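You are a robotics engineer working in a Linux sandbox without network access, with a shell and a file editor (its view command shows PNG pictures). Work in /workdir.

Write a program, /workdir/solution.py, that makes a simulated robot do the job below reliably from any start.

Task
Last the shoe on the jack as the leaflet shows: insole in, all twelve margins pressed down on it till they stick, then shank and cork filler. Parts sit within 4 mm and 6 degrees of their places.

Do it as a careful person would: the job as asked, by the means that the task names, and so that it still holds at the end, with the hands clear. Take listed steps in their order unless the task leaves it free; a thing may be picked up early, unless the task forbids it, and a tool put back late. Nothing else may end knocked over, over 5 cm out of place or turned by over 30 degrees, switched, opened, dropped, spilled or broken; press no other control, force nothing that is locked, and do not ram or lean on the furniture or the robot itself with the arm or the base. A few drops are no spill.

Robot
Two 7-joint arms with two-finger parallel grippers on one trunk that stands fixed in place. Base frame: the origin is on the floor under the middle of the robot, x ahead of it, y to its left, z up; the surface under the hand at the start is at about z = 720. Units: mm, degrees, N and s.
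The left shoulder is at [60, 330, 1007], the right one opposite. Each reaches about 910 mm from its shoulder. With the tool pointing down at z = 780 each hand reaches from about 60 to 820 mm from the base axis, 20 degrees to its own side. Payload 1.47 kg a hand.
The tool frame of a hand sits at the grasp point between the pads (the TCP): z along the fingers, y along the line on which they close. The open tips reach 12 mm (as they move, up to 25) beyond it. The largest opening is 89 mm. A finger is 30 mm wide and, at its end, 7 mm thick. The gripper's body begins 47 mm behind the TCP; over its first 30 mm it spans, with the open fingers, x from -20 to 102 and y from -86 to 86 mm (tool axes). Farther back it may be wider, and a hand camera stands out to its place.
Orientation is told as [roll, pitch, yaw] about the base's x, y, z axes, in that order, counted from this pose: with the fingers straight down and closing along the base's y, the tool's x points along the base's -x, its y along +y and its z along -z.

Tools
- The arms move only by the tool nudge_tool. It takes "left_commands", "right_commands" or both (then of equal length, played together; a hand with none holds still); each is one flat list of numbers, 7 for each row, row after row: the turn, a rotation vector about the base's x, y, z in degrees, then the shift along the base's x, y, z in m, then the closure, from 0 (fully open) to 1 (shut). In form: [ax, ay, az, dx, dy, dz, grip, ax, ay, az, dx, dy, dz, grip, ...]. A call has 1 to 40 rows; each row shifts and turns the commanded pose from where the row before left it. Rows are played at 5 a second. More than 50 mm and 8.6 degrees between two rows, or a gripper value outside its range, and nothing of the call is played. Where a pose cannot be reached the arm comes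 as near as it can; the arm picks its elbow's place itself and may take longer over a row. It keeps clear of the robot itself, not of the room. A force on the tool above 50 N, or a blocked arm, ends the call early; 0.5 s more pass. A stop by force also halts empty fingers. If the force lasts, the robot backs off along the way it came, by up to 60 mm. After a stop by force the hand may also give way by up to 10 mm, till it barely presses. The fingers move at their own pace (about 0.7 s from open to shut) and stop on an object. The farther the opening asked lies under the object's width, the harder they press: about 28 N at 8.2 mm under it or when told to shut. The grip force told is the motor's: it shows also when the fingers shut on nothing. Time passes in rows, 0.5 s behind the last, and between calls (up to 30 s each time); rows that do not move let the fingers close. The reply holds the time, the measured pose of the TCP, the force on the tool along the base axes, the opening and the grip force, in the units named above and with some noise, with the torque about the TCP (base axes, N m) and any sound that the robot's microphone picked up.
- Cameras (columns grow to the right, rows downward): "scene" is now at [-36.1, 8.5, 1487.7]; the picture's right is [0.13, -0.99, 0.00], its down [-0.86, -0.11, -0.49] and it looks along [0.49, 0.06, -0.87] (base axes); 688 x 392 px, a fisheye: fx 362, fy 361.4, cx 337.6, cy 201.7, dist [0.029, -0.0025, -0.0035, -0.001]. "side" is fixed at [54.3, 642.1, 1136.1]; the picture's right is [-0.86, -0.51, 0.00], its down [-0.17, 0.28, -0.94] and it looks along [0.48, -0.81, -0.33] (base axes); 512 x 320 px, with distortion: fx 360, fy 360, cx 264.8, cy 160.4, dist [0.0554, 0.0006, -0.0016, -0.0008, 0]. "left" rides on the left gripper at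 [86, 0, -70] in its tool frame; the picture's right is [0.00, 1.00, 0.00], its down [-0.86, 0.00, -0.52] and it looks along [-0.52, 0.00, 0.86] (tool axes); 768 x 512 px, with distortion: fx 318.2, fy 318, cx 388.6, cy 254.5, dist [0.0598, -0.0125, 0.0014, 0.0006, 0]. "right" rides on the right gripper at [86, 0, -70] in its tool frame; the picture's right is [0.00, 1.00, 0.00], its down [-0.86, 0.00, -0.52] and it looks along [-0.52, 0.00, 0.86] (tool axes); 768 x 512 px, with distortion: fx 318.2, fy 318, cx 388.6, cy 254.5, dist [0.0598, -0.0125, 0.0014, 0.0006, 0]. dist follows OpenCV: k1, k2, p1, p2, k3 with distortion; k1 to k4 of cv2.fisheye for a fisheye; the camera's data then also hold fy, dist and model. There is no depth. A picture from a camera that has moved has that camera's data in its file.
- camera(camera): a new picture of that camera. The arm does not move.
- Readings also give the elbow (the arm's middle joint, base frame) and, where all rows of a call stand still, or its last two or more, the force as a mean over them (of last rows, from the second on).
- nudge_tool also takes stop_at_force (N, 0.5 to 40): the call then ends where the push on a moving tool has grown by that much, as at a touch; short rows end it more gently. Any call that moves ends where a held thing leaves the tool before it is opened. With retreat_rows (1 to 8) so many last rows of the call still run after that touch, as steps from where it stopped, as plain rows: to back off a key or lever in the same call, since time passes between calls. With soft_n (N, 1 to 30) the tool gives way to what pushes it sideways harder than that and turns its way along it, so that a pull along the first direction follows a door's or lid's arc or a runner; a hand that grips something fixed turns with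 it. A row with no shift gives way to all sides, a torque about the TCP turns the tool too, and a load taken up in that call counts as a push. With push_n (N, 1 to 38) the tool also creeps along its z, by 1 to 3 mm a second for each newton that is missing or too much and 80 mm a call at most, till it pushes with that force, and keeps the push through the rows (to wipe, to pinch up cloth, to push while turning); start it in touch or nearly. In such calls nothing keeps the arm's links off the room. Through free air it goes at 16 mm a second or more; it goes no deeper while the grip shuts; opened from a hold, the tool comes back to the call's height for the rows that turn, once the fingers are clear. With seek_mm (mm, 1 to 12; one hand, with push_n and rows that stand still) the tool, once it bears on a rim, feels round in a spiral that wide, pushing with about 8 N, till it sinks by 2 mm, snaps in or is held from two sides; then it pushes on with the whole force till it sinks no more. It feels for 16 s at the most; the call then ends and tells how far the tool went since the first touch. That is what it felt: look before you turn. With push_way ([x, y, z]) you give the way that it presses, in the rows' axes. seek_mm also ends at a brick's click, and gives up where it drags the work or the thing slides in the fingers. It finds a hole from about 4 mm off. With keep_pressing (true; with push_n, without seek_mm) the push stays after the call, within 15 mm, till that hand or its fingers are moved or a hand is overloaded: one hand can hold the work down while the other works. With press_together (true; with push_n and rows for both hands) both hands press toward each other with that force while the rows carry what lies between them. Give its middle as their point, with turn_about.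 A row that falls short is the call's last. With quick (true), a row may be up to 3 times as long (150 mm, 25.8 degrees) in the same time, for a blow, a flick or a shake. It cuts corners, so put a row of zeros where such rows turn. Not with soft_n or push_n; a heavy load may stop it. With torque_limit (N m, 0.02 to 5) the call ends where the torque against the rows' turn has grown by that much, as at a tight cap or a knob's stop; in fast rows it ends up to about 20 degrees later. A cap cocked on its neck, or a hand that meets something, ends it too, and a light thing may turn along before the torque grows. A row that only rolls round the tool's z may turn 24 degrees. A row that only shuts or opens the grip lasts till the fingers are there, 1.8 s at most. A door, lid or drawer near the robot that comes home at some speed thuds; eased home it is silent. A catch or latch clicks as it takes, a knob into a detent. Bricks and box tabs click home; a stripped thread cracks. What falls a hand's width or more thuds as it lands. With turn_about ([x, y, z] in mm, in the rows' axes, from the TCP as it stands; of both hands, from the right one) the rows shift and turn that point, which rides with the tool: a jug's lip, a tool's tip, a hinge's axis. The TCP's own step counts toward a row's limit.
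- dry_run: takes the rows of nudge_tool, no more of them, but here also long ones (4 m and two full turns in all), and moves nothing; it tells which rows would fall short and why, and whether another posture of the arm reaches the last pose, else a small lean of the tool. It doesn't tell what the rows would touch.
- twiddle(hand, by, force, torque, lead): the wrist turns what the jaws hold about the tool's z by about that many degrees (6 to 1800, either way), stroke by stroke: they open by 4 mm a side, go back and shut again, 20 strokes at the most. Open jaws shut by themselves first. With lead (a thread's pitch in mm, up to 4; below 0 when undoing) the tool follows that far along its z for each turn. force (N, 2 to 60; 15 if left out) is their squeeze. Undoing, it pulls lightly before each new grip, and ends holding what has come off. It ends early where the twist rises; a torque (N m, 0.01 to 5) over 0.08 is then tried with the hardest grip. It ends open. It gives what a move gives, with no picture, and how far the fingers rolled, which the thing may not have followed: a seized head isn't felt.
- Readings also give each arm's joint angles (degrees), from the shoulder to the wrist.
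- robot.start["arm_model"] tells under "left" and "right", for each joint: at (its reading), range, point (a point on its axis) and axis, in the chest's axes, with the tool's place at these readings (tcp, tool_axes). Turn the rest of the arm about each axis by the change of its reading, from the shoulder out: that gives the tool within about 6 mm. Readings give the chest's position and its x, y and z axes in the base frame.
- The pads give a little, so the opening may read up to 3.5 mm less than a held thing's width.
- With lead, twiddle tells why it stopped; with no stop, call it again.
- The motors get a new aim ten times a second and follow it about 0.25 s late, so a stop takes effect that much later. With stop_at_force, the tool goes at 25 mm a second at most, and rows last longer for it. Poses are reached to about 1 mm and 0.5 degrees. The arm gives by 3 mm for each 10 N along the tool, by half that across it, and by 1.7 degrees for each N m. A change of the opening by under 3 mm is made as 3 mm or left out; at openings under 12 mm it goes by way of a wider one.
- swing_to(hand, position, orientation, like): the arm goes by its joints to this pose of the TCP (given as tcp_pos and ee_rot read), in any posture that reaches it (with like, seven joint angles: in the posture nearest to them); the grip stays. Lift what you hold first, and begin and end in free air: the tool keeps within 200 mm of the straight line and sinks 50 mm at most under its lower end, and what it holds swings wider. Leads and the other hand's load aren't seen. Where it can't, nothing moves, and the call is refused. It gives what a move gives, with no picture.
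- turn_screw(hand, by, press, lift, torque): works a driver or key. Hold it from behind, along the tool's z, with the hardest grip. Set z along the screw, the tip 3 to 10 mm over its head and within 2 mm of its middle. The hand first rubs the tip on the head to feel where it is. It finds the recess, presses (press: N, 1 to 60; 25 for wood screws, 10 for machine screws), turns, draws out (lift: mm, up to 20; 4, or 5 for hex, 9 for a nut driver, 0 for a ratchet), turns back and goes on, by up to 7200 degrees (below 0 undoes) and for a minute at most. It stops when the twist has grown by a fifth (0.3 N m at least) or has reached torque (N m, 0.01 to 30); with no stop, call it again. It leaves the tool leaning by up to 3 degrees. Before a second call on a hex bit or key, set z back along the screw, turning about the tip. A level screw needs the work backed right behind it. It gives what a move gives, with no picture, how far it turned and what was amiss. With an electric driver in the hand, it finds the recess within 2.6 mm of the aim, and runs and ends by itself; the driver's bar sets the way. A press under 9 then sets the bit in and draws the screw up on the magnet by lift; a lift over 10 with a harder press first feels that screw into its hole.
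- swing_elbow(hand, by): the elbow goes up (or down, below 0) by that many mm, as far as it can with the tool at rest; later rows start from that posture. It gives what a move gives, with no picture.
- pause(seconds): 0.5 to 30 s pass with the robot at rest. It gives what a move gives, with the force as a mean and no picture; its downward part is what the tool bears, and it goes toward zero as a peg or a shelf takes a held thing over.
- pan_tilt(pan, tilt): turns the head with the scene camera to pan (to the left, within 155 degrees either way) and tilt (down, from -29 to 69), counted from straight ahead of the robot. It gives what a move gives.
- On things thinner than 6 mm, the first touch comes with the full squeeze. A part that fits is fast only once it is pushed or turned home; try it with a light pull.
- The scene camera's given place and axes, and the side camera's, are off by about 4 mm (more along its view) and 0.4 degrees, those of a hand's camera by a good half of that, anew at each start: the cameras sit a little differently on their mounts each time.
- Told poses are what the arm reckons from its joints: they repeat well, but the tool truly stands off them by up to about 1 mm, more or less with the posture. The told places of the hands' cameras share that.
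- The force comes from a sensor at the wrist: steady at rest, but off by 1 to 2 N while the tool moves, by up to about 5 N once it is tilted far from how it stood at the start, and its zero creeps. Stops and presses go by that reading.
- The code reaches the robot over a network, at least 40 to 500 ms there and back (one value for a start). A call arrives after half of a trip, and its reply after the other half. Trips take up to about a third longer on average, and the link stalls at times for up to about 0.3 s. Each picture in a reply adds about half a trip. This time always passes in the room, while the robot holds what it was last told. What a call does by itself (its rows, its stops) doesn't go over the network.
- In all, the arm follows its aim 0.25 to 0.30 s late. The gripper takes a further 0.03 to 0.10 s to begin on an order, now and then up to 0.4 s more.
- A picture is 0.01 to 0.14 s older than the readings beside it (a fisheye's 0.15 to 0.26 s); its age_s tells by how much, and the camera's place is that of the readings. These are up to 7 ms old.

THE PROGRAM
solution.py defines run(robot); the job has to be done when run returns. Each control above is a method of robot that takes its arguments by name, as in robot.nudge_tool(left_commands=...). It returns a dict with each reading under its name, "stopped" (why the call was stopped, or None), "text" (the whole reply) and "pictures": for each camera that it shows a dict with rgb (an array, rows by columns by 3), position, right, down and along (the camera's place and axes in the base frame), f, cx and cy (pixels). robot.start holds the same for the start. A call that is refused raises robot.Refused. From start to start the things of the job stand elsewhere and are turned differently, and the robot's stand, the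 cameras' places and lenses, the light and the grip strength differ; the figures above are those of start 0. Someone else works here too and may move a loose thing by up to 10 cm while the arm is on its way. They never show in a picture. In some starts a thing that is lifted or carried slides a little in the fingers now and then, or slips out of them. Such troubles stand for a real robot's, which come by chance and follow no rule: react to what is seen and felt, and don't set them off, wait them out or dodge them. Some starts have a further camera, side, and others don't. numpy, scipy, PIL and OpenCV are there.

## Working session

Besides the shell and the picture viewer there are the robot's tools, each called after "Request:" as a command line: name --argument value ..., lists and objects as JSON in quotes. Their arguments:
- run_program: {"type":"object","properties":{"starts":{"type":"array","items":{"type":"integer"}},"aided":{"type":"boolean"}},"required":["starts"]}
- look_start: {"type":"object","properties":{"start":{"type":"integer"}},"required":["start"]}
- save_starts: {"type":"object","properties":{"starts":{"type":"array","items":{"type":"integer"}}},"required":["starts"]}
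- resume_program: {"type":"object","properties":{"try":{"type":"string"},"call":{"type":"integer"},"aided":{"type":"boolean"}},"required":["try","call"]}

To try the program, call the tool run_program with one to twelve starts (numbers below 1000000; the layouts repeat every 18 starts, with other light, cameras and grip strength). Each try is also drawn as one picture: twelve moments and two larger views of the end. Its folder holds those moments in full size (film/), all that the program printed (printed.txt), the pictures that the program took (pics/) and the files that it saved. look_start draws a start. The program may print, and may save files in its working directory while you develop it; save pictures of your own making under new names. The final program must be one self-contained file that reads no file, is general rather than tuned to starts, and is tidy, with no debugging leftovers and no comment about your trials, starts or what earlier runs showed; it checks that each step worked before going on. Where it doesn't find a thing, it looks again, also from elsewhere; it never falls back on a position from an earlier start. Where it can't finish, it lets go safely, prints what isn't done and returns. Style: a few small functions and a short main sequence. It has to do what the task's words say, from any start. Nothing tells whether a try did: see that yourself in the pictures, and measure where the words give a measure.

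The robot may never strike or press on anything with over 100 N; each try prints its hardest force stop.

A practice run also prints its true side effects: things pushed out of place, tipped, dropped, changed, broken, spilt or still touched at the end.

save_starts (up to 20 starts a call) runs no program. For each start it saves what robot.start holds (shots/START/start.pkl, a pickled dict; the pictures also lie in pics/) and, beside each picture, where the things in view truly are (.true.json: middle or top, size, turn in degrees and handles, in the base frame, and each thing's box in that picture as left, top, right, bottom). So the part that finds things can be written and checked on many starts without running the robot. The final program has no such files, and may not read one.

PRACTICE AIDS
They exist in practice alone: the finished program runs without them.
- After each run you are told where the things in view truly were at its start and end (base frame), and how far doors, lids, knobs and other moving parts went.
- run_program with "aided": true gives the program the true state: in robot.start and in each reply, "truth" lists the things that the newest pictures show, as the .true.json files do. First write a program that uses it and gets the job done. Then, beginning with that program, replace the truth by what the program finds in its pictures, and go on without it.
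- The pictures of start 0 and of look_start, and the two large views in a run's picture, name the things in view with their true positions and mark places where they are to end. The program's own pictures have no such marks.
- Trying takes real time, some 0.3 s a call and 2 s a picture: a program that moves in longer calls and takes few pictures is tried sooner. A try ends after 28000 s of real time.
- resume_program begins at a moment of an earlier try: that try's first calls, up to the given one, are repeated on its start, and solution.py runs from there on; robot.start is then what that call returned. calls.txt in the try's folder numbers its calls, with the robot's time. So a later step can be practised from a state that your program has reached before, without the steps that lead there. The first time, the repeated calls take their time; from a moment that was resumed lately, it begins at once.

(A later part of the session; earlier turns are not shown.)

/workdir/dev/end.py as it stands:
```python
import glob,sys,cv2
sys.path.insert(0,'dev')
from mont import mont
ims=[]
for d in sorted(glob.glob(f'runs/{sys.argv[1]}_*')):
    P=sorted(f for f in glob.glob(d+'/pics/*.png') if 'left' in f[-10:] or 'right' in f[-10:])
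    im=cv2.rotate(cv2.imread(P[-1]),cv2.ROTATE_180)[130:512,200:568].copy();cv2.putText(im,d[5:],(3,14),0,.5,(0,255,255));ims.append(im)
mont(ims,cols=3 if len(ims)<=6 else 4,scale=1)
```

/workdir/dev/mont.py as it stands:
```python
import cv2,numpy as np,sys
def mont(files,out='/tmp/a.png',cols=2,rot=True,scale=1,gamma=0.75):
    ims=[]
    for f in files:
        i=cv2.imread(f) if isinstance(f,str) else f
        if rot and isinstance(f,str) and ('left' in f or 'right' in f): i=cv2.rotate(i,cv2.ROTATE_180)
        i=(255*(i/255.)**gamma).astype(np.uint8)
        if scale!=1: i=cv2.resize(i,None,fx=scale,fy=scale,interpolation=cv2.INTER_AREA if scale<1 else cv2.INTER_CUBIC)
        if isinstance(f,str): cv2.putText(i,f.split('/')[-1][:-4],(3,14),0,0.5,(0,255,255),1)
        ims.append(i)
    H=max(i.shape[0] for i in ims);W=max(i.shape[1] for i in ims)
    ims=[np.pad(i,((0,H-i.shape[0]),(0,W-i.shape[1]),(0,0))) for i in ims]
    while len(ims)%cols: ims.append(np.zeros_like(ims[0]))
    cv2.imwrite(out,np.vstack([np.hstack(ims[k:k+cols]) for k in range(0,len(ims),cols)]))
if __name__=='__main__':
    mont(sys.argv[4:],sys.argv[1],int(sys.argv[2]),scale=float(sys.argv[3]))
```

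```bash
cd /workdir && sed -n 304,725p solution.py
```

```text
    tangents = np.cross([0, 0, 1], normals)
    for *centre, radius in part.dots:
        axis = (camera - centre) / np.linalg.norm(camera - centre) if centre[2] else [0, 0, 1]
        ring = np.cross(axis, rim(np.array([(1, 0), (0, 1), (-1, 0), (0, -1)]), 12)[0])
        ring /= np.linalg.norm(ring, axis=1, keepdims=True)
        points = np.vstack([points, centre + radius * ring])
        tangents = np.vstack([tangents, np.cross(ring, axis)])
    return points, tangents


def fit_part(views, part, guess, spread, reaches=(16, 8, 4, 2)):
    """The part's pose near guess; spread is for its own x, y, z, yaw, pitch and roll."""
    shapes = {view: silhouette(part, relative(view.frame, guess)[:3, 3]) for view in views}

    def edges(x, view):
        frame, (points, tangents) = guess @ pose(*x), shapes[view]
        return pixel_normals(view, apply(frame, points), tangents @ frame[:3, :3].T)

    x, share = fit_edges({view: view.likeness(part) for view in views}, edges, np.array(spread), reaches)
    return guess @ pose(*x), share


def fit_mount(picture, hand):
    """How a hand's camera really sits, from the outlines of its open fingers."""
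    view = View(picture)
    told = view.frame
    lines = [np.linspace(a, b, int(np.linalg.norm(b - a) / 2) + 2) for a, b in FINGER_EDGES]
    points = np.vstack(lines)
    tangents = np.vstack([np.gradient(line, axis=0) for line in lines])
    points = apply(hand, np.vstack([points, points * [1, -1, 1]]))
    tangents = np.vstack([tangents, tangents * [-1, 1, -1]]) @ hand[:3, :3].T

    def edges(x, view):
        view.frame = told @ pose(*x)
        return pixel_normals(view, points, tangents)

    dark = np.clip(1 - view.rgb.mean(2) / 160, 0, 1)
    x, share = fit_edges({view: dark}, edges, np.array([2, 2, 2, .25, .25, .25]), (24, 12, 6, 3, 2))
    return pose(*x), share


# ---------------------------------------------------------------- motion

class Unfinished(Exception):
    """A step that could not be done."""


def finger_length(opening):
    """How far the fingertips reach beyond the TCP."""
    return np.interp(opening, [0, 17, 35, 53, 71, OPEN], [25, 25.3, 24.4, 22.3, 18.4, 12])


def touching(spot, yaw, side=(1, 0), lean=0):
    """The frame of a hand that leans to that side and has its shut fingertips on the spot."""
    axis = np.array([-side[1], side[0], 0]) / np.hypot(*side[:2])
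    tool = pose(yaw=yaw)
    tool[:3, :3] = Rotation.from_rotvec(axis * lean, degrees=True).as_matrix() @ tool[:3, :3]
    corners = apply(tool, FINGERTIPS)
    return pose(*spot - np.average(corners, 0, np.exp(-corners[:, 2]))) @ tool


class Hand:
    """One arm with its gripper and camera, and the last's pose as this hand measures it."""

    def __init__(self, robot, side):
        self.robot, self.side, self.reading = robot, side, robot.start
        self.sign = 1 if side == 'left' else -1
        self.shoulder = np.array([60, 330 * self.sign])
        self.opening, self.taken_from = OPEN, None
        self.mount, self.table_colour, self.shoe = np.eye(4), None, None

    def read(self, name):
        return self.reading[f'{self.side}_{name}']

    def frame(self):
        return pose(*self.read('tcp_pos'), *self.read('ee_rot')[::-1])

    def easy_yaw(self, yaw):
        """The yaw, kept away from the end of the wrist's range."""
        return self.sign * max(self.sign * wrap(yaw), -20)

    def nearer(self, frame, by):
        """The frame, shifted level toward the shoulder."""
        way = self.shoulder - frame[:2, 3]
        return pose(*by * way / np.linalg.norm(way)) @ frame

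    def coordinates(self, frame):
        """Position, yaw, pitch and roll, with the yaw within the range that the wrist can turn."""
        yaw, pitch, roll = angles(frame)
        middle = 105 * self.sign
        return np.r_[frame[:3, 3], middle + wrap(yaw - middle), pitch, roll]

    def rows(self, targets, step, turn):
        rows, here = [], self.frame()
        for target in targets:
            start, end = self.coordinates(here), self.coordinates(target)
            count = max(np.linalg.norm((end - start)[:3]) / step, abs(end - start)[3:].sum() / turn, 1)
            for point in np.linspace(start, end, int(np.ceil(count)) + 1)[1:]:
                there = pose(*point)
                rotation = Rotation.from_matrix(there[:3, :3] @ here[:3, :3].T).as_rotvec(degrees=True)
                rows.append([*rotation, *(there - here)[:3, 3] / 1000])
                here = there
        return rows

    def commands(self, rows):
        closure = 1 - self.opening / OPEN
        return {f'{self.side}_commands': [float(value) for row in rows for value in (*row, closure)]}

    def reaches(self, *targets):
        """Whether the hand gets through the targets with some reach to spare."""
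        rows = self.rows([self.nearer(target, -12) for target in targets], 2000, 100)
        return 'every row is in reach' in self.robot.dry_run(**self.commands(rows))

    def swing(self, target, like):
        """Go by the joints to the target, in the posture nearest to those joint angles."""
        with suppress(self.robot.Refused):
            self.reading = self.robot.swing_to(hand=self.side, position=target[:3, 3].tolist(),
                                               orientation=angles(target)[::-1].tolist(), like=like)

    def move(self, *targets, step=45, rest=0, **options):
        """Go through the targets by step mm a row, then stand for rest rows; False if cut short."""
        rows = self.rows(targets, step, 8) + [[0] * 6] * rest
        for first in range(0, len(rows), 40):
            self.reading = self.robot.nudge_tool(**self.commands(rows[first:first + 40]), **options)
            joints = self.read('joint angles')
            if joints[3] < STRAIGHT_ELBOW:  # rows can't bend an elbow that has gone past straight
                self.swing(raised(self.nearer(self.frame(), 45), 20), [*joints[:3], 70, *joints[4:]])
                return False
            if self.reading['stopped'] or any('out of reach' in key for key in self.reading):
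                return False
        return True

    def is_free(self):
        """Whether the last move met nothing and ended higher than the shoe."""
        return not self.reading['stopped'] and self.frame()[2, 3] > SAFE_HEIGHT

    def travel(self, target, step=45):
        """Go up, across above the shoe, and down to the target; False if cut short."""
        up, over = (at_height(frame, max(frame[2, 3], TRAVEL_HEIGHT)) for frame in (self.frame(), target))
        if self.move(up, over, target, step=step):
            return True
        return self.is_free() and self.move(over, target, step=step)

    def rise(self, step=25):
        self.move(at_height(self.frame(), TRAVEL_HEIGHT), step=step)

    def feel(self, target, step=4, force=4):
        """Go slowly to the target; False if something is touched on the way."""
        return self.move(target, step=step, stop_at_force=force)

    def press(self, force):
        self.move(rest=10, push_n=force, push_way=[0, 0, -1])

    def drag(self, target, force, step):
        """Go to the target while pressing down with that force; stop where something is in the way."""
        self.move(target, step=step, rest=2, push_n=force, push_way=[0, 0, -1], stop_at_force=14)

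    def grip(self, opening):
        self.opening = min(max(opening, 0), OPEN)
        self.move(rest=2)

    def holds(self):
        return 2.5 < self.read('gripper_width') - self.opening < 13

    def let_go(self):
        self.grip(self.opening + 15)
        self.taken_from = None
        self.rise(step=15)

    def put_back(self):
        """Set a held part down where it was taken from."""
        if self.taken_from is not None and self.holds() and self.travel(raised(self.taken_from, 40), 25):
            self.feel(self.taken_from, step=3, force=3)
            self.let_go()

    def park(self):
        """Go to the hand's own side of the bench, the elbow outward; False if it does not get there."""
        home = pose(330, 350 * self.sign, 1060)
        if np.allclose(self.read('joint angles'), PARKED_JOINTS, atol=5):
            return True
        if self.travel(home) or self.travel(home) or self.is_free():
            self.swing(home, PARKED_JOINTS)
        return distance(self.frame(), home) < 30

    def view(self):
        picture = self.robot.camera(camera=self.side)['pictures'][self.side]
        return View(picture, self.mount, self.table_colour)

    def look_from(self, spot, height, yaw=0):
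        """A view with the TCP at that height and the camera as near above the spot as it gets."""
        wanted = pose(*spot[:2], height, self.easy_yaw(yaw)) @ pose(x=86)
        frames = [self.nearer(wanted, by) for by in range(0, 200, 20)]
        self.opening = OPEN
        self.travel(next(filter(self.reaches, frames), wanted))
        return self.view()

    def calibrate(self, shoe):
        """Learn the camera's mount and the table's colour from a picture beside the shoe."""
        for along in (-60, 0, -120):
            view = self.look_from(apply(shoe, [along, 110 * self.sign, 0]), LOOK_HEIGHT)
            mount, share = fit_mount(view.picture, self.frame())
            if share > 0.6:
                view.learn_table_colour(shoe)
                self.mount, self.table_colour = mount, view.table_colour
                return
        raise Unfinished(f'the {self.side} camera does not show its fingers')


# ---------------------------------------------------------------- finding things

class Bench:
    """The robot's hands and what is known of the shoe and the rests."""

    def __init__(self, robot):
        self.robot = robot
        self.left, self.right = self.hands = Hand(robot, 'left'), Hand(robot, 'right')
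        self.shoe, self.shoe_top = None, HINGE + 23
        self.rest, self.rest_slid = None, np.zeros(3)

    def use(self, hand):
        """Make way for this hand."""
        for other in self.hands:
            if other is not hand and not other.park():
                raise Unfinished(f'the {other.side} hand does not get out of the way')
        return hand

    def hands_for(self, frame):
        """Both hands, first the one on the side of the shoe where the frame lies."""
        return self.hands if relative(frame, self.shoe)[1, 3] > 20 else self.hands[::-1]

    def outward(self, frame):
        """The level direction away from the jack on the frame's side."""
        return self.shoe[:3, 1] * np.sign(relative(frame, self.shoe)[1, 3])

    def note_rest(self, part, found):
        """Learn where a rest stands from the part that lies on it as it was laid out."""
        middle, half_width = part.rest
        self.rest = Block(at_height(levelled(found) @ pose(x=middle), REST_BOARD), (130, half_width))

    def rest_leeway(self):
        """How much farther the rest may be slid."""
        return 0 if self.rest is None else REST_TRAVEL - np.linalg.norm(self.rest_slid)

    def blocks(self):
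        """What stands in the way on the table: the jack's base, and the rest that is in use."""
        return [Block(at_height(self.shoe, JACK_BASE), (130, 46)), *filter(None, [self.rest])]

    def overview(self, part, centre, height, radius):
        """Where the head's camera sees the part, roughly."""
        self.use(None)
        view = View(self.robot.camera(camera='scene')['pictures']['scene'])
        view.learn_table_colour(pose(500, 0))
        return search(view, part, centre, height, radius)


def measure_last(hand, rough):
    """The last's pose as this hand sees it, or None."""
    hand.calibrate(rough)
    view = hand.look_from(apply(rough, [-110, 0, 0]), LOOK_HEIGHT, heading(rough))
    score, guess = search(view, LAST, rough[:2, 3], LAST_TOP, 60)
    if score < 0.3:
        return None
    view = hand.look_from(apply(guess, [-132, 0, 0]), 960, heading(guess))
    found, share = fit_part([view], LAST, guess, (4, 4, .01, 3, .01, .01))
    return found if share > 0.45 else None


def find_shoe(bench):
    for pan in (None, 0, -25, 25):
        if pan is not None:
            bench.robot.pan_tilt(pan=pan, tilt=55)
        score, rough = bench.overview(LAST, (500, 0), LAST_TOP, 400)
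        if score < 0.25:
            continue
        for hand in bench.right, bench.left:
            bench.shoe = hand.shoe = measure_last(bench.use(hand), rough)
        if all(hand.shoe is not None for hand in bench.hands):
            return
    raise Unfinished('the last was not found')


def recognise(views, part, centre):
    """The face of the part that is up (itself or its upturned twin) and its pose, or None."""
    best, best_share = None, 0.5
    for roll, level in product((0, 55), (REST_BATTENS, TABLE_TOP, HINGE)):
        for face in [part] if part is SHANK else [part, upturned(part)]:
            score, guess = search(views[0], face, centre, level + part.thickness + roll / 5, 200, roll)
            for way in {roll, -roll} if score > 0.15 else ():
                found, share = fit_part(views, face, guess @ pose(roll=way),
                                        (6, 6, 8, 4, 6, 10), (12, 6, 3, 2))
                if share > best_share and tilt(found) < 85:
                    best, best_share = (face, found), share
        if best_share > 0.9:
            break
    return best


def look_for(bench, part, place):
    """Recognise the part in two pictures of that place."""
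    hand = bench.use(bench.hands_for(place)[0])
    spots = [place[:2, 3] + bench.shoe[:2, 1] * outward * hand.sign - [100, 0] for outward in (35, 130)]
    return recognise([hand.look_from(spot, LOOK_HEIGHT) for spot in spots], part, place[:2, 3])


def locate(bench, part, near):
    """Look for the part where it was last, where the head sees it, then round the jack."""
    def places():
        if near is not None:
            yield near
        yield bench.overview(part, bench.shoe[:2, 3], REST_BATTENS + part.thickness, 330)[1]
        for along, across in product((0, -170, 120), (-130, 130)):
            yield bench.shoe @ pose(along, across)

    for place in places():
        seen = look_for(bench, part, place)
        if seen is not None and distance(seen[1], place) > 80:
            seen = look_for(bench, part, seen[1])
        if seen is not None:
            return seen
    raise Unfinished(f'the {part.name} was not found')


def refit(view, part, guess):
    """The part's pose if it lies about as guessed or has slid a little from there, else None."""
    best, best_share = fit_part([view], part, guess, (3, 3, 2, 3, 2, 2))
    for slip in pose(-10), pose(10), pose(z=-7), pose(pitch=-10), pose(pitch=10), pose(-20), pose(20):
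        if best_share < 0.85:
            found, share = fit_part([view], part, guess @ slip, (5, 3, 4, 3, 5, 2), (24, 12, 6, 3, 2))
            if share > best_share + 0.05:
                best, best_share = found, share
    return best if best_share > 0.35 else None


# ---------------------------------------------------------------- making room for the gripper

def on_shoe(found):
    return found[2, 3] > LAST_TOP - 10


def on_rest(part, found):
    heights = apply(found, rim(part.outline)[0])[:, 2] - part.thickness
    return np.ptp(heights) < 9 and abs(heights.mean() - REST_BATTENS) < 5


def grasp(found, grip, turn):
    """The hand's frame for a grip from the heel (turn 0) or from the toe (180), the fingers upright."""
    x, y, yaw, width = grip
    spot = found @ pose(x, y, 0, yaw + turn)
    yaw, pitch, _ = angles(spot)
    lower_edge = spot[2, 3] - abs(spot[2, 1]) * width / 2
    edge = pose(*spot[:2, 3], lower_edge, yaw, pitch * (abs(pitch) > 5))
    return edge @ pose(z=finger_length(width) - GRIP_DEPTH)


def clearance(bench, frame, opening):
    """The gap between the shoe's outline and those parts of the gripper that go below its top."""
    knuckle = np.interp(opening, [8, 30, 64, OPEN], [56, 65, 78.5, 86])
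    boxes = [(0, 15, opening / 2 + 8, -8), (0, 9, knuckle, 40), (0, 37, 52, 47),
             (-52, 53, 22, 65), (30, 30, 35, 80)]
    points = apply(frame, np.vstack([SQUARE * [long, wide, 0] + [x, 0, z] for x, long, wide, z in boxes]))
    low = apply(np.linalg.inv(bench.shoe), points[points[:, 2] < bench.shoe_top])
    return min((-cv2.pointPolygonTest(np.float32(SOLE), (x, y), True) for x, y, _ in low), default=99)


def has_room(bench, found, grip, turn, spare):
    """Whether the gripper keeps off the shoe, and its fingers off what stands higher than the part."""
    frame, opening = grasp(found, grip, turn), grip[3] + 7
    fingers = apply(frame, SQUARE * [15, opening / 2 + 8, 0] + [0, 0, GRIP_DEPTH - finger_length(opening)])
    higher = [block for block in bench.blocks() if block.frame[2, 3] > fingers[:, 2].mean() - 3]
    return (all(gap(fingers, block) > spare for block in higher)
            and clearance(bench, frame, opening) > spare + (10 if bench.shoe_top > HINGE + 10 else 4))


def can_slide(bench, part, found, shift):
    """Whether the part may be slid that far: on its rest, with its rest, or over the free table."""
    def keeps_off(points, block, by):
        return gap(points + shift, block) > min(gap(points, block) - 1, by)

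    if on_rest(part, found):
        if part.name == INSOLE.name:
            middle = Block(bench.rest.frame, (45, 20))
            return gap(found[:3, 3] + shift, middle) <= max(gap(found[:3, 3], middle), 0)
        board = apply(bench.rest.frame, SQUARE * [*bench.rest.size, 0])
        return (np.linalg.norm(bench.rest_slid + shift) < REST_TRAVEL
                and keeps_off(board, bench.blocks()[0], 5))
    edge = apply(found, rim(part.outline)[0])
    beside = [Block(bench.shoe @ pose(*at), (200, 400))
              for at in ((-390, 0), (0, 635), (0, -635), (380, 0))]
    return (all(keeps_off(edge, block, -3) for block in bench.blocks() + beside[3:])
            and all(keeps_off(found[:3, 3], block, 0) for block in beside[:3]))


def trapped(bench, part, found):
    """Whether the part has fallen between the jack and a rest that may still be slid away."""
    return (bench.rest_leeway() > 8 and not on_rest(part, found)
            and (bench.rest.frame - found)[:3, 3] @ bench.outward(found) > 0
            and gap(apply(found, rim(part.outline)[0]), bench.rest) < 30)


def slides(bench, part, found):
    """The shifts that sliding the part can give, the shortest first, each with its first stretch."""
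    downhill = found[:2, 2] @ bench.shoe[:2, :2] * (tilt(found) > 15)
    queue, seen = [] if trapped(bench, part, found) else [(0, (0, 0), None)], {(0, 0)}
    while queue:
        _, cell, stretch = heappop(queue)
        shift = 5 * bench.shoe[:3, :2] @ cell
        if can_slide(bench, part, found, shift):
            stretch = shift if np.linalg.norm(shift) < 60 else stretch
            yield shift, stretch
            for near in set(product(*((at - 1, at, at + 1) for at in cell))) - seen:
                seen.add(near)
                heappush(queue, (np.hypot(*near) - downhill @ near, near, stretch))


def plan(bench, part, found, place, stuck):
    """A hand, a grip that reaches both part and place, and the slide that has to come first, if any."""
    @lru_cache
    def reaches(hand, grip, turn):
        take, give = (grasp(at, grip, turn) @ pose(yaw=-4 * hand.sign) for at in (found, hand.shoe @ place))
        return hand.reaches(at_height(take, TRAVEL_HEIGHT), take, at_height(give, TRAVEL_HEIGHT), give)

    grips = part.grips[:1] if stuck and not on_rest(part, found) else part.grips
```

```bash
cd /workdir && python3 dev/end.py 070 && ls runs/070_start130021 runs/070_start130021/pics runs/070_start130018/pics
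```

```text
runs/070_start130018/pics:
000_left.json
000_left.png
000_right.json
000_right.png
000_scene.json
000_scene.png
000_side.json
000_side.png
006_scene.json
006_scene.png
009_right.json
009_right.png
013_right.json
013_right.png
017_right.json
017_right.png
023_left.json
023_left.png
026_left.json
026_left.png
030_left.json
030_left.png
033_scene.json
033_scene.png
036_left.json
036_left.png
040_left.json
040_left.png
054_left.json
054_left.png
057_left.json
057_left.png
072_left.json
072_left.png
075_left.json
075_left.png
081_left.json
081_left.png
088_left.json
088_left.png
090_left.json
090_left.png
094_left.json
094_left.png
097_left.json
097_left.png
104_left.json
104_left.png
138_right.json
138_right.png
169_right.json
169_right.png
206_right.json
206_right.png
209_right.json
209_right.png
213_scene.json
213_scene.png
216_right.json
216_right.png
219_right.json
219_right.png
224_right.json
224_right.png
229_right.json
229_right.png
231_right.json
231_right.png
235_right.json
235_right.png
237_right.json
237_right.png
249_right.json
249_right.png
259_right.json
259_right.png
268_right.json
268_right.png
278_right.json
278_right.png
281_right.json
281_right.png
284_right.json
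284_right.png
289_right.json
289_right.png
295_right.json
295_right.png
297_right.json
297_right.png
300_right.json
300_right.png
303_right.json
303_right.png
314_right.json
314_right.png
319_right.json
319_right.png
322_scene.json
322_scene.png
325_right.json
325_right.png
328_right.json
328_right.png
332_right.json
332_right.png
337_right.json
337_right.png
340_right.json
340_right.png
343_right.json
343_right.png
345_right.json
345_right.png
358_right.json
358_right.png

runs/070_start130021:
calls.txt
film
film.png
pics
printed.txt
solution.py

runs/070_start130021/pics:
000_left.json
000_left.png
000_right.json
000_right.png
000_scene.json
000_scene.png
000_side.json
000_side.png
006_scene.json
006_scene.png
009_right.json
009_right.png
013_right.json
013_right.png
017_right.json
017_right.png
028_left.json
028_left.png
033_left.json
033_left.png
036_left.json
036_left.png
040_scene.json
040_scene.png
047_left.json
047_left.png
058_left.json
058_left.png
064_left.json
064_left.png
070_left.json
070_left.png
073_left.json
073_left.png
077_left.json
077_left.png
085_left.json
085_left.png
117_right.json
117_right.png
150_right.json
150_right.png
188_right.json
188_right.png
191_right.json
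191_right.png
194_scene.json
194_scene.png
197_right.json
197_right.png
200_right.json
200_right.png
205_right.json
205_right.png
211_right.json
211_right.png
213_right.json
213_right.png
217_right.json
217_right.png
219_right.json
219_right.png
231_right.json
231_right.png
235_right.json
235_right.png
238_scene.json
238_scene.png
241_right.json
241_right.png
244_right.json
244_right.png
256_right.json
256_right.png
259_right.json
259_right.png
264_right.json
264_right.png
269_right.json
269_right.png
271_right.json
271_right.png
275_right.json
275_right.png
277_right.json
277_right.png
289_right.json
289_right.png
```

View /tmp/a.png

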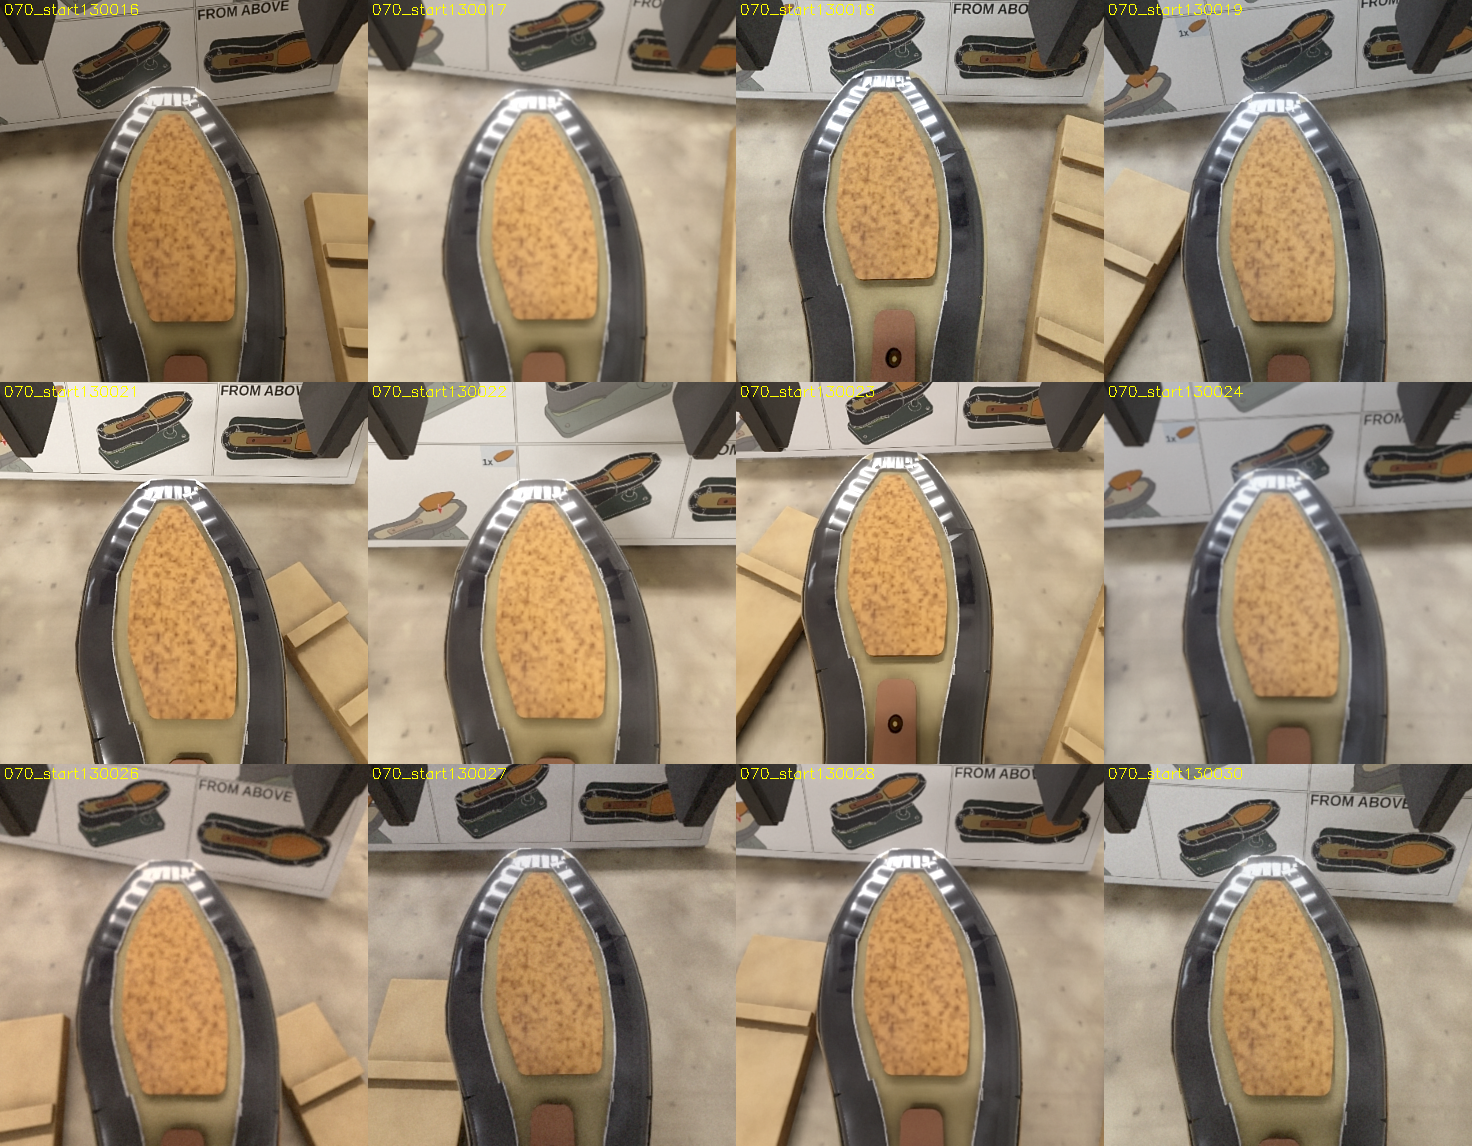

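```bash
cd /workdir && python3 - <<'E'
import sys,cv2
sys.path.insert(0,'dev')
from mont import mont
ims=[]
for n in ['104_left','138_right','169_right','206_right','209_right','358_right']:
    im=cv2.imread(f'runs/070_start130018/pics/{n}.png');im=cv2.rotate(im,cv2.ROTATE_180)[:,150:620].copy();cv2.putText(im,n,(3,14),0,.5,(0,255,255));ims.append(im)
mont(ims,cols=3,scale=1)
E
cp /tmp/a.png /tmp/b.png
python3 - <<'E'
import sys,cv2
sys.path.insert(0,'/workdir/dev')
from mont import mont
ims=[]
for n in ['085_left','117_right','150_right','188_right','191_right','235_right']:
    im=cv2.imread(f'/workdir/runs/070_start130021/pics/{n}.png');im=cv2.rotate(im,cv2.ROTATE_180)[:,150:620].copy();cv2.putText(im,n,(3,14),0,.5,(0,255,255));ims.append(im)
mont(ims,cols=3,scale=1)
E
sed -n 55,125p runs/070_start130018/calls.txt | cut -c1-200
```

```text
55 87.1 s nudge_tool
56 89.0 s nudge_tool
57 89.1 s dry_run
58 91.0 s nudge_tool
59 91.1 s camera
60 91.4 s dry_run
61 93.1 s nudge_tool
62 93.2 s camera
63 95.4 s dry_run
64 97.8 s nudge_tool
65 103.9 s nudge_tool
66 104.1 s camera
67 105.8 s nudge_tool
68 108.7 s nudge_tool
69 109.6 s nudge_tool
70 110.9 s nudge_tool
71 112.5 s nudge_tool
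72 112.7 s camera
73 115.2 s nudge_tool
74 115.3 s camera
75 116.8 s nudge_tool
76 118.7 s nudge_tool
77 118.8 s camera
78 123.1 s nudge_tool
79 123.2 s camera
80 126.9 s nudge_tool
81 128.2 s nudge_tool
82 129.7 s nudge_tool
83 129.8 s dry_run
84 131.5 s nudge_tool
85 131.6 s camera
86 136.6 s nudge_tool
87 137.6 s swing_to
88 137.7 s dry_run
89 137.9 s dry_run
90 138.0 s dry_run
91 142.9 s nudge_tool
92 146.2 s nudge_tool
93 147.8 s nudge_tool
94 150.4 s nudge_tool
95 152.5 s nudge_tool
96 152.7 s dry_run
97 152.8 s dry_run
98 153.0 s dry_run
99 154.8 s nudge_tool
100 157.9 s nudge_tool
101 159.8 s nudge_tool
102 162.5 s nudge_tool
103 163.8 s nudge_tool
104 163.9 s dry_run
105 166.7 s nudge_tool
106 170.1 s nudge_tool
107 171.9 s nudge_tool
108 174.6 s nudge_tool
109 175.9 s nudge_tool
110 176.1 s dry_run
111 176.2 s dry_run
112 176.4 s dry_run
113 178.0 s nudge_tool
114 178.2 s camera
115 178.9 s dry_run
116 180.9 s nudge_tool
117 184.2 s nudge_tool
118 186.1 s nudge_tool
119 188.8 s nudge_tool
120 190.0 s nudge_tool
121 190.2 s dry_run
122 191.8 s nudge_tool
123 195.8 s nudge_tool
124 197.5 s nudge_tool
125 200.2 s nudge_tool
```

View /tmp/b.png

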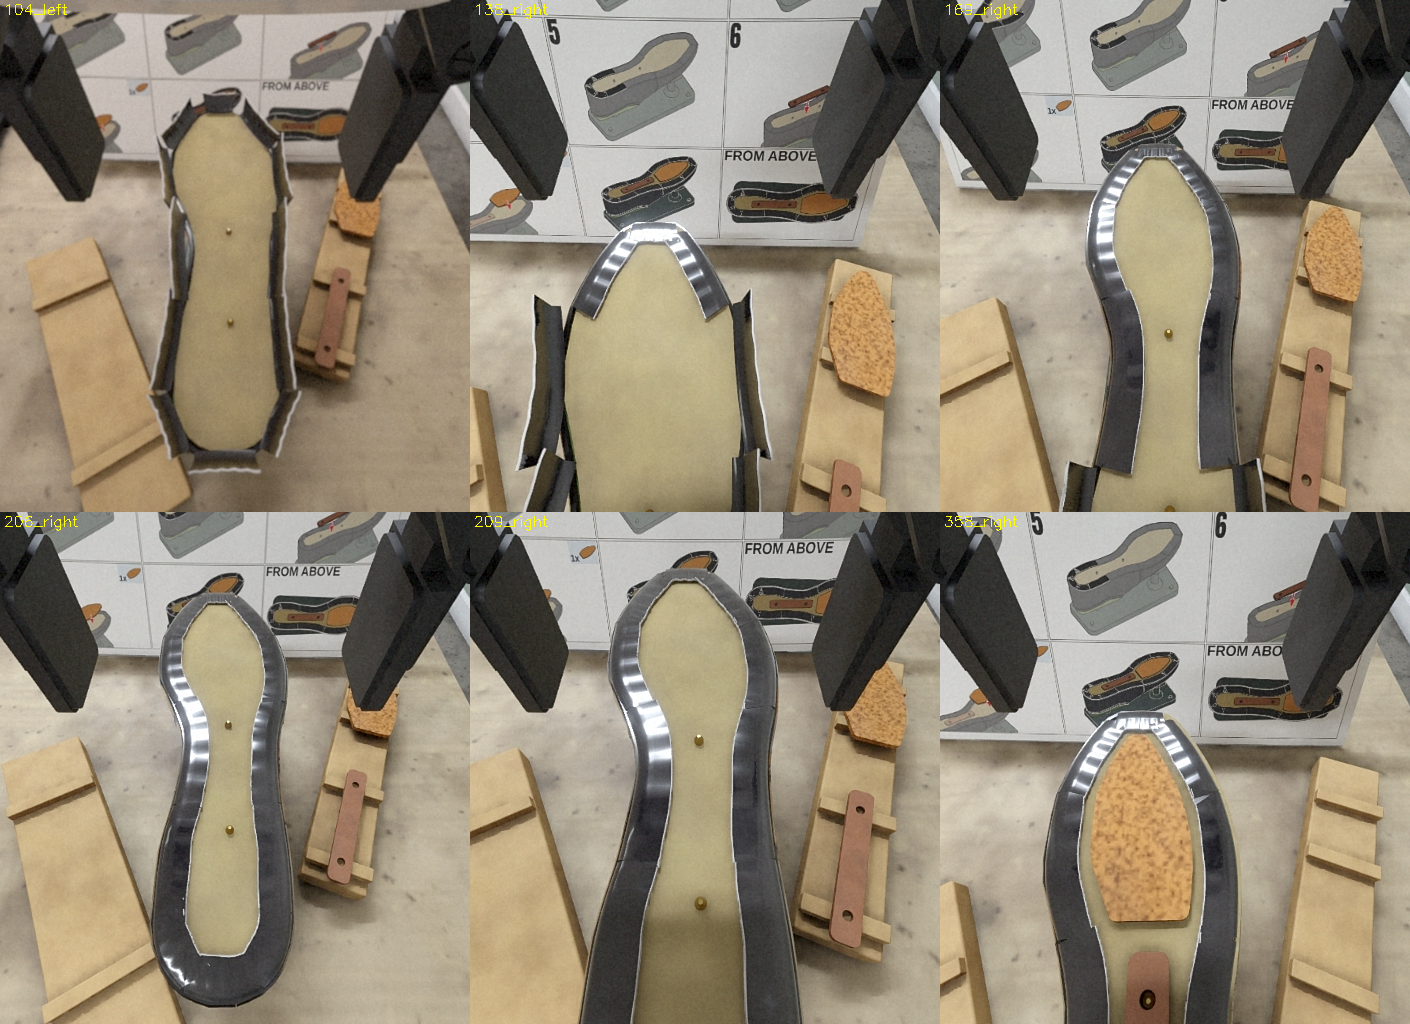

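View /tmp/a.png

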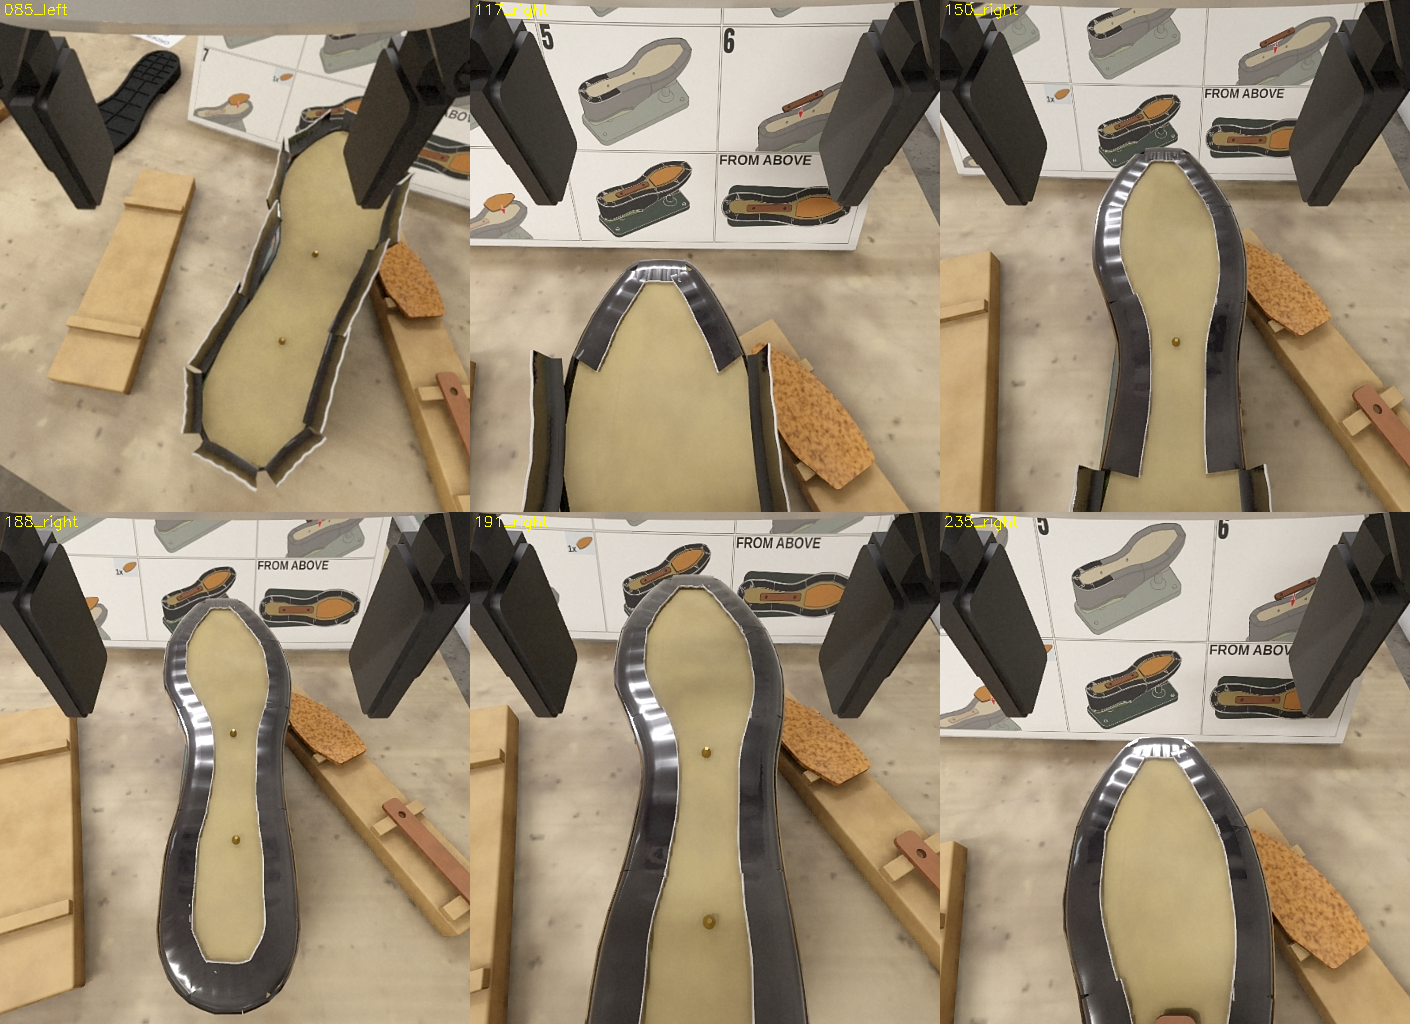

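```bash
cd /workdir && python3 - <<'E'
import sys,cv2
sys.path.insert(0,'dev')
from mont import mont
ims=[]
for n in ['235','237','249','259','268','278','281','284','295','303','314','319']:
    im=cv2.imread(f'runs/070_start130018/pics/{n}_right.png');im=cv2.rotate(im,cv2.ROTATE_180)[60:512,200:568].copy();cv2.putText(im,n,(3,14),0,.5,(0,255,255));ims.append(im)
mont(ims,cols=4,scale=1)
E
sed -n 185,290p runs/070_start130018/calls.txt | tr '\n' ';'; ls dev
```

```text
185 300.9 s nudge_tool;186 301.0 s camera;187 302.4 s dry_run;188 305.0 s nudge_tool;189 310.9 s nudge_tool;190 311.2 s camera;191 313.3 s nudge_tool;192 316.0 s nudge_tool;193 317.2 s nudge_tool;194 318.7 s nudge_tool;195 318.8 s camera;196 323.2 s nudge_tool;197 323.4 s camera;198 326.4 s nudge_tool;199 327.9 s nudge_tool;200 328.0 s camera;201 333.4 s nudge_tool;202 333.6 s camera;203 338.8 s nudge_tool;204 340.3 s nudge_tool;205 342.0 s nudge_tool;206 344.2 s nudge_tool;207 347.9 s nudge_tool;208 350.9 s nudge_tool;209 353.6 s nudge_tool;210 354.9 s nudge_tool;211 355.0 s dry_run;212 356.3 s nudge_tool;213 356.4 s camera;214 358.6 s nudge_tool;215 361.5 s nudge_tool;216 364.6 s nudge_tool;217 367.3 s nudge_tool;218 368.9 s nudge_tool;219 370.2 s nudge_tool;220 370.4 s dry_run;221 371.6 s nudge_tool;222 371.8 s camera;223 373.7 s nudge_tool;224 376.6 s nudge_tool;225 379.7 s nudge_tool;226 382.4 s nudge_tool;227 383.7 s nudge_tool;228 384.9 s nudge_tool;229 385.1 s dry_run;230 386.4 s nudge_tool;231 386.6 s camera;232 388.6 s nudge_tool;233 391.5 s nudge_tool;234 394.7 s nudge_tool;235 397.4 s nudge_tool;236 398.7 s nudge_tool;237 400.0 s nudge_tool;238 400.1 s dry_run;239 401.4 s nudge_tool;240 401.5 s camera;241 402.2 s dry_run;242 403.9 s nudge_tool;243 404.0 s camera;244 404.2 s dry_run;245 405.9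 s nudge_tool;246 406.1 s camera;247 408.9 s dry_run;248 412.1 s nudge_tool;249 414.4 s nudge_tool;250 414.6 s camera;251 416.7 s nudge_tool;252 418.8 s nudge_tool;253 419.6 s nudge_tool;254 420.9 s nudge_tool;255 423.2 s nudge_tool;256 423.3 s camera;257 425.7 s nudge_tool;258 425.8 s camera;259 430.1 s nudge_tool;260 431.0 s nudge_tool;261 431.2 s camera;262 435.8 s nudge_tool;263 435.9 s camera;264 442.6 s nudge_tool;265 443.9 s nudge_tool;266 445.3 s nudge_tool;267 446.8 s nudge_tool;268 449.7 s nudge_tool;269 452.9 s nudge_tool;270 455.6 s nudge_tool;271 456.8 s nudge_tool;272 457.0 s dry_run;273 458.3 s nudge_tool;274 458.4 s camera;275 459.6 s dry_run;276 459.8 s dry_run;277 461.6 s nudge_tool;278 461.7 s camera;279 466.8 s nudge_tool;280 468.6 s swing_to;281 468.8 s camera;282 469.8 s dry_run;283 472.8 s nudge_tool;284 473.0 s camera;285 473.2 s dry_run;286 475.0 s nudge_tool;287 475.1 s camera;288 477.1 s dry_run;289 479.4 s nudge_tool;290 485.2 s nudge_tool;bdrop.sh
big.py
build.sh
clear.py
col.py
drop.py
end.py
fing.pkl
fing.py
fing2.py
hook.py
kin.py
late.py
lib0.py
log.sh
mk.sh
mont.py
moved.py
outl.pkl
outl.py
ov.py
refit.py
slide.py
sum.sh
t_c.py
t_col.py
t_col2.py
t_cork.py
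t_expo.py
t_fit.py
t_gain.py
t_hollow.py
t_hollow2.py
t_hollow3.py
t_hollow4.py
t_off.py
t_plan.py
t_refit.py
t_refit2.py
t_res.py
t_scene.py
t_search.py
t_tab.py
t_tab2.py
t_tab3.py
t_v.py
tlib.py
valley.py
vis.py
```

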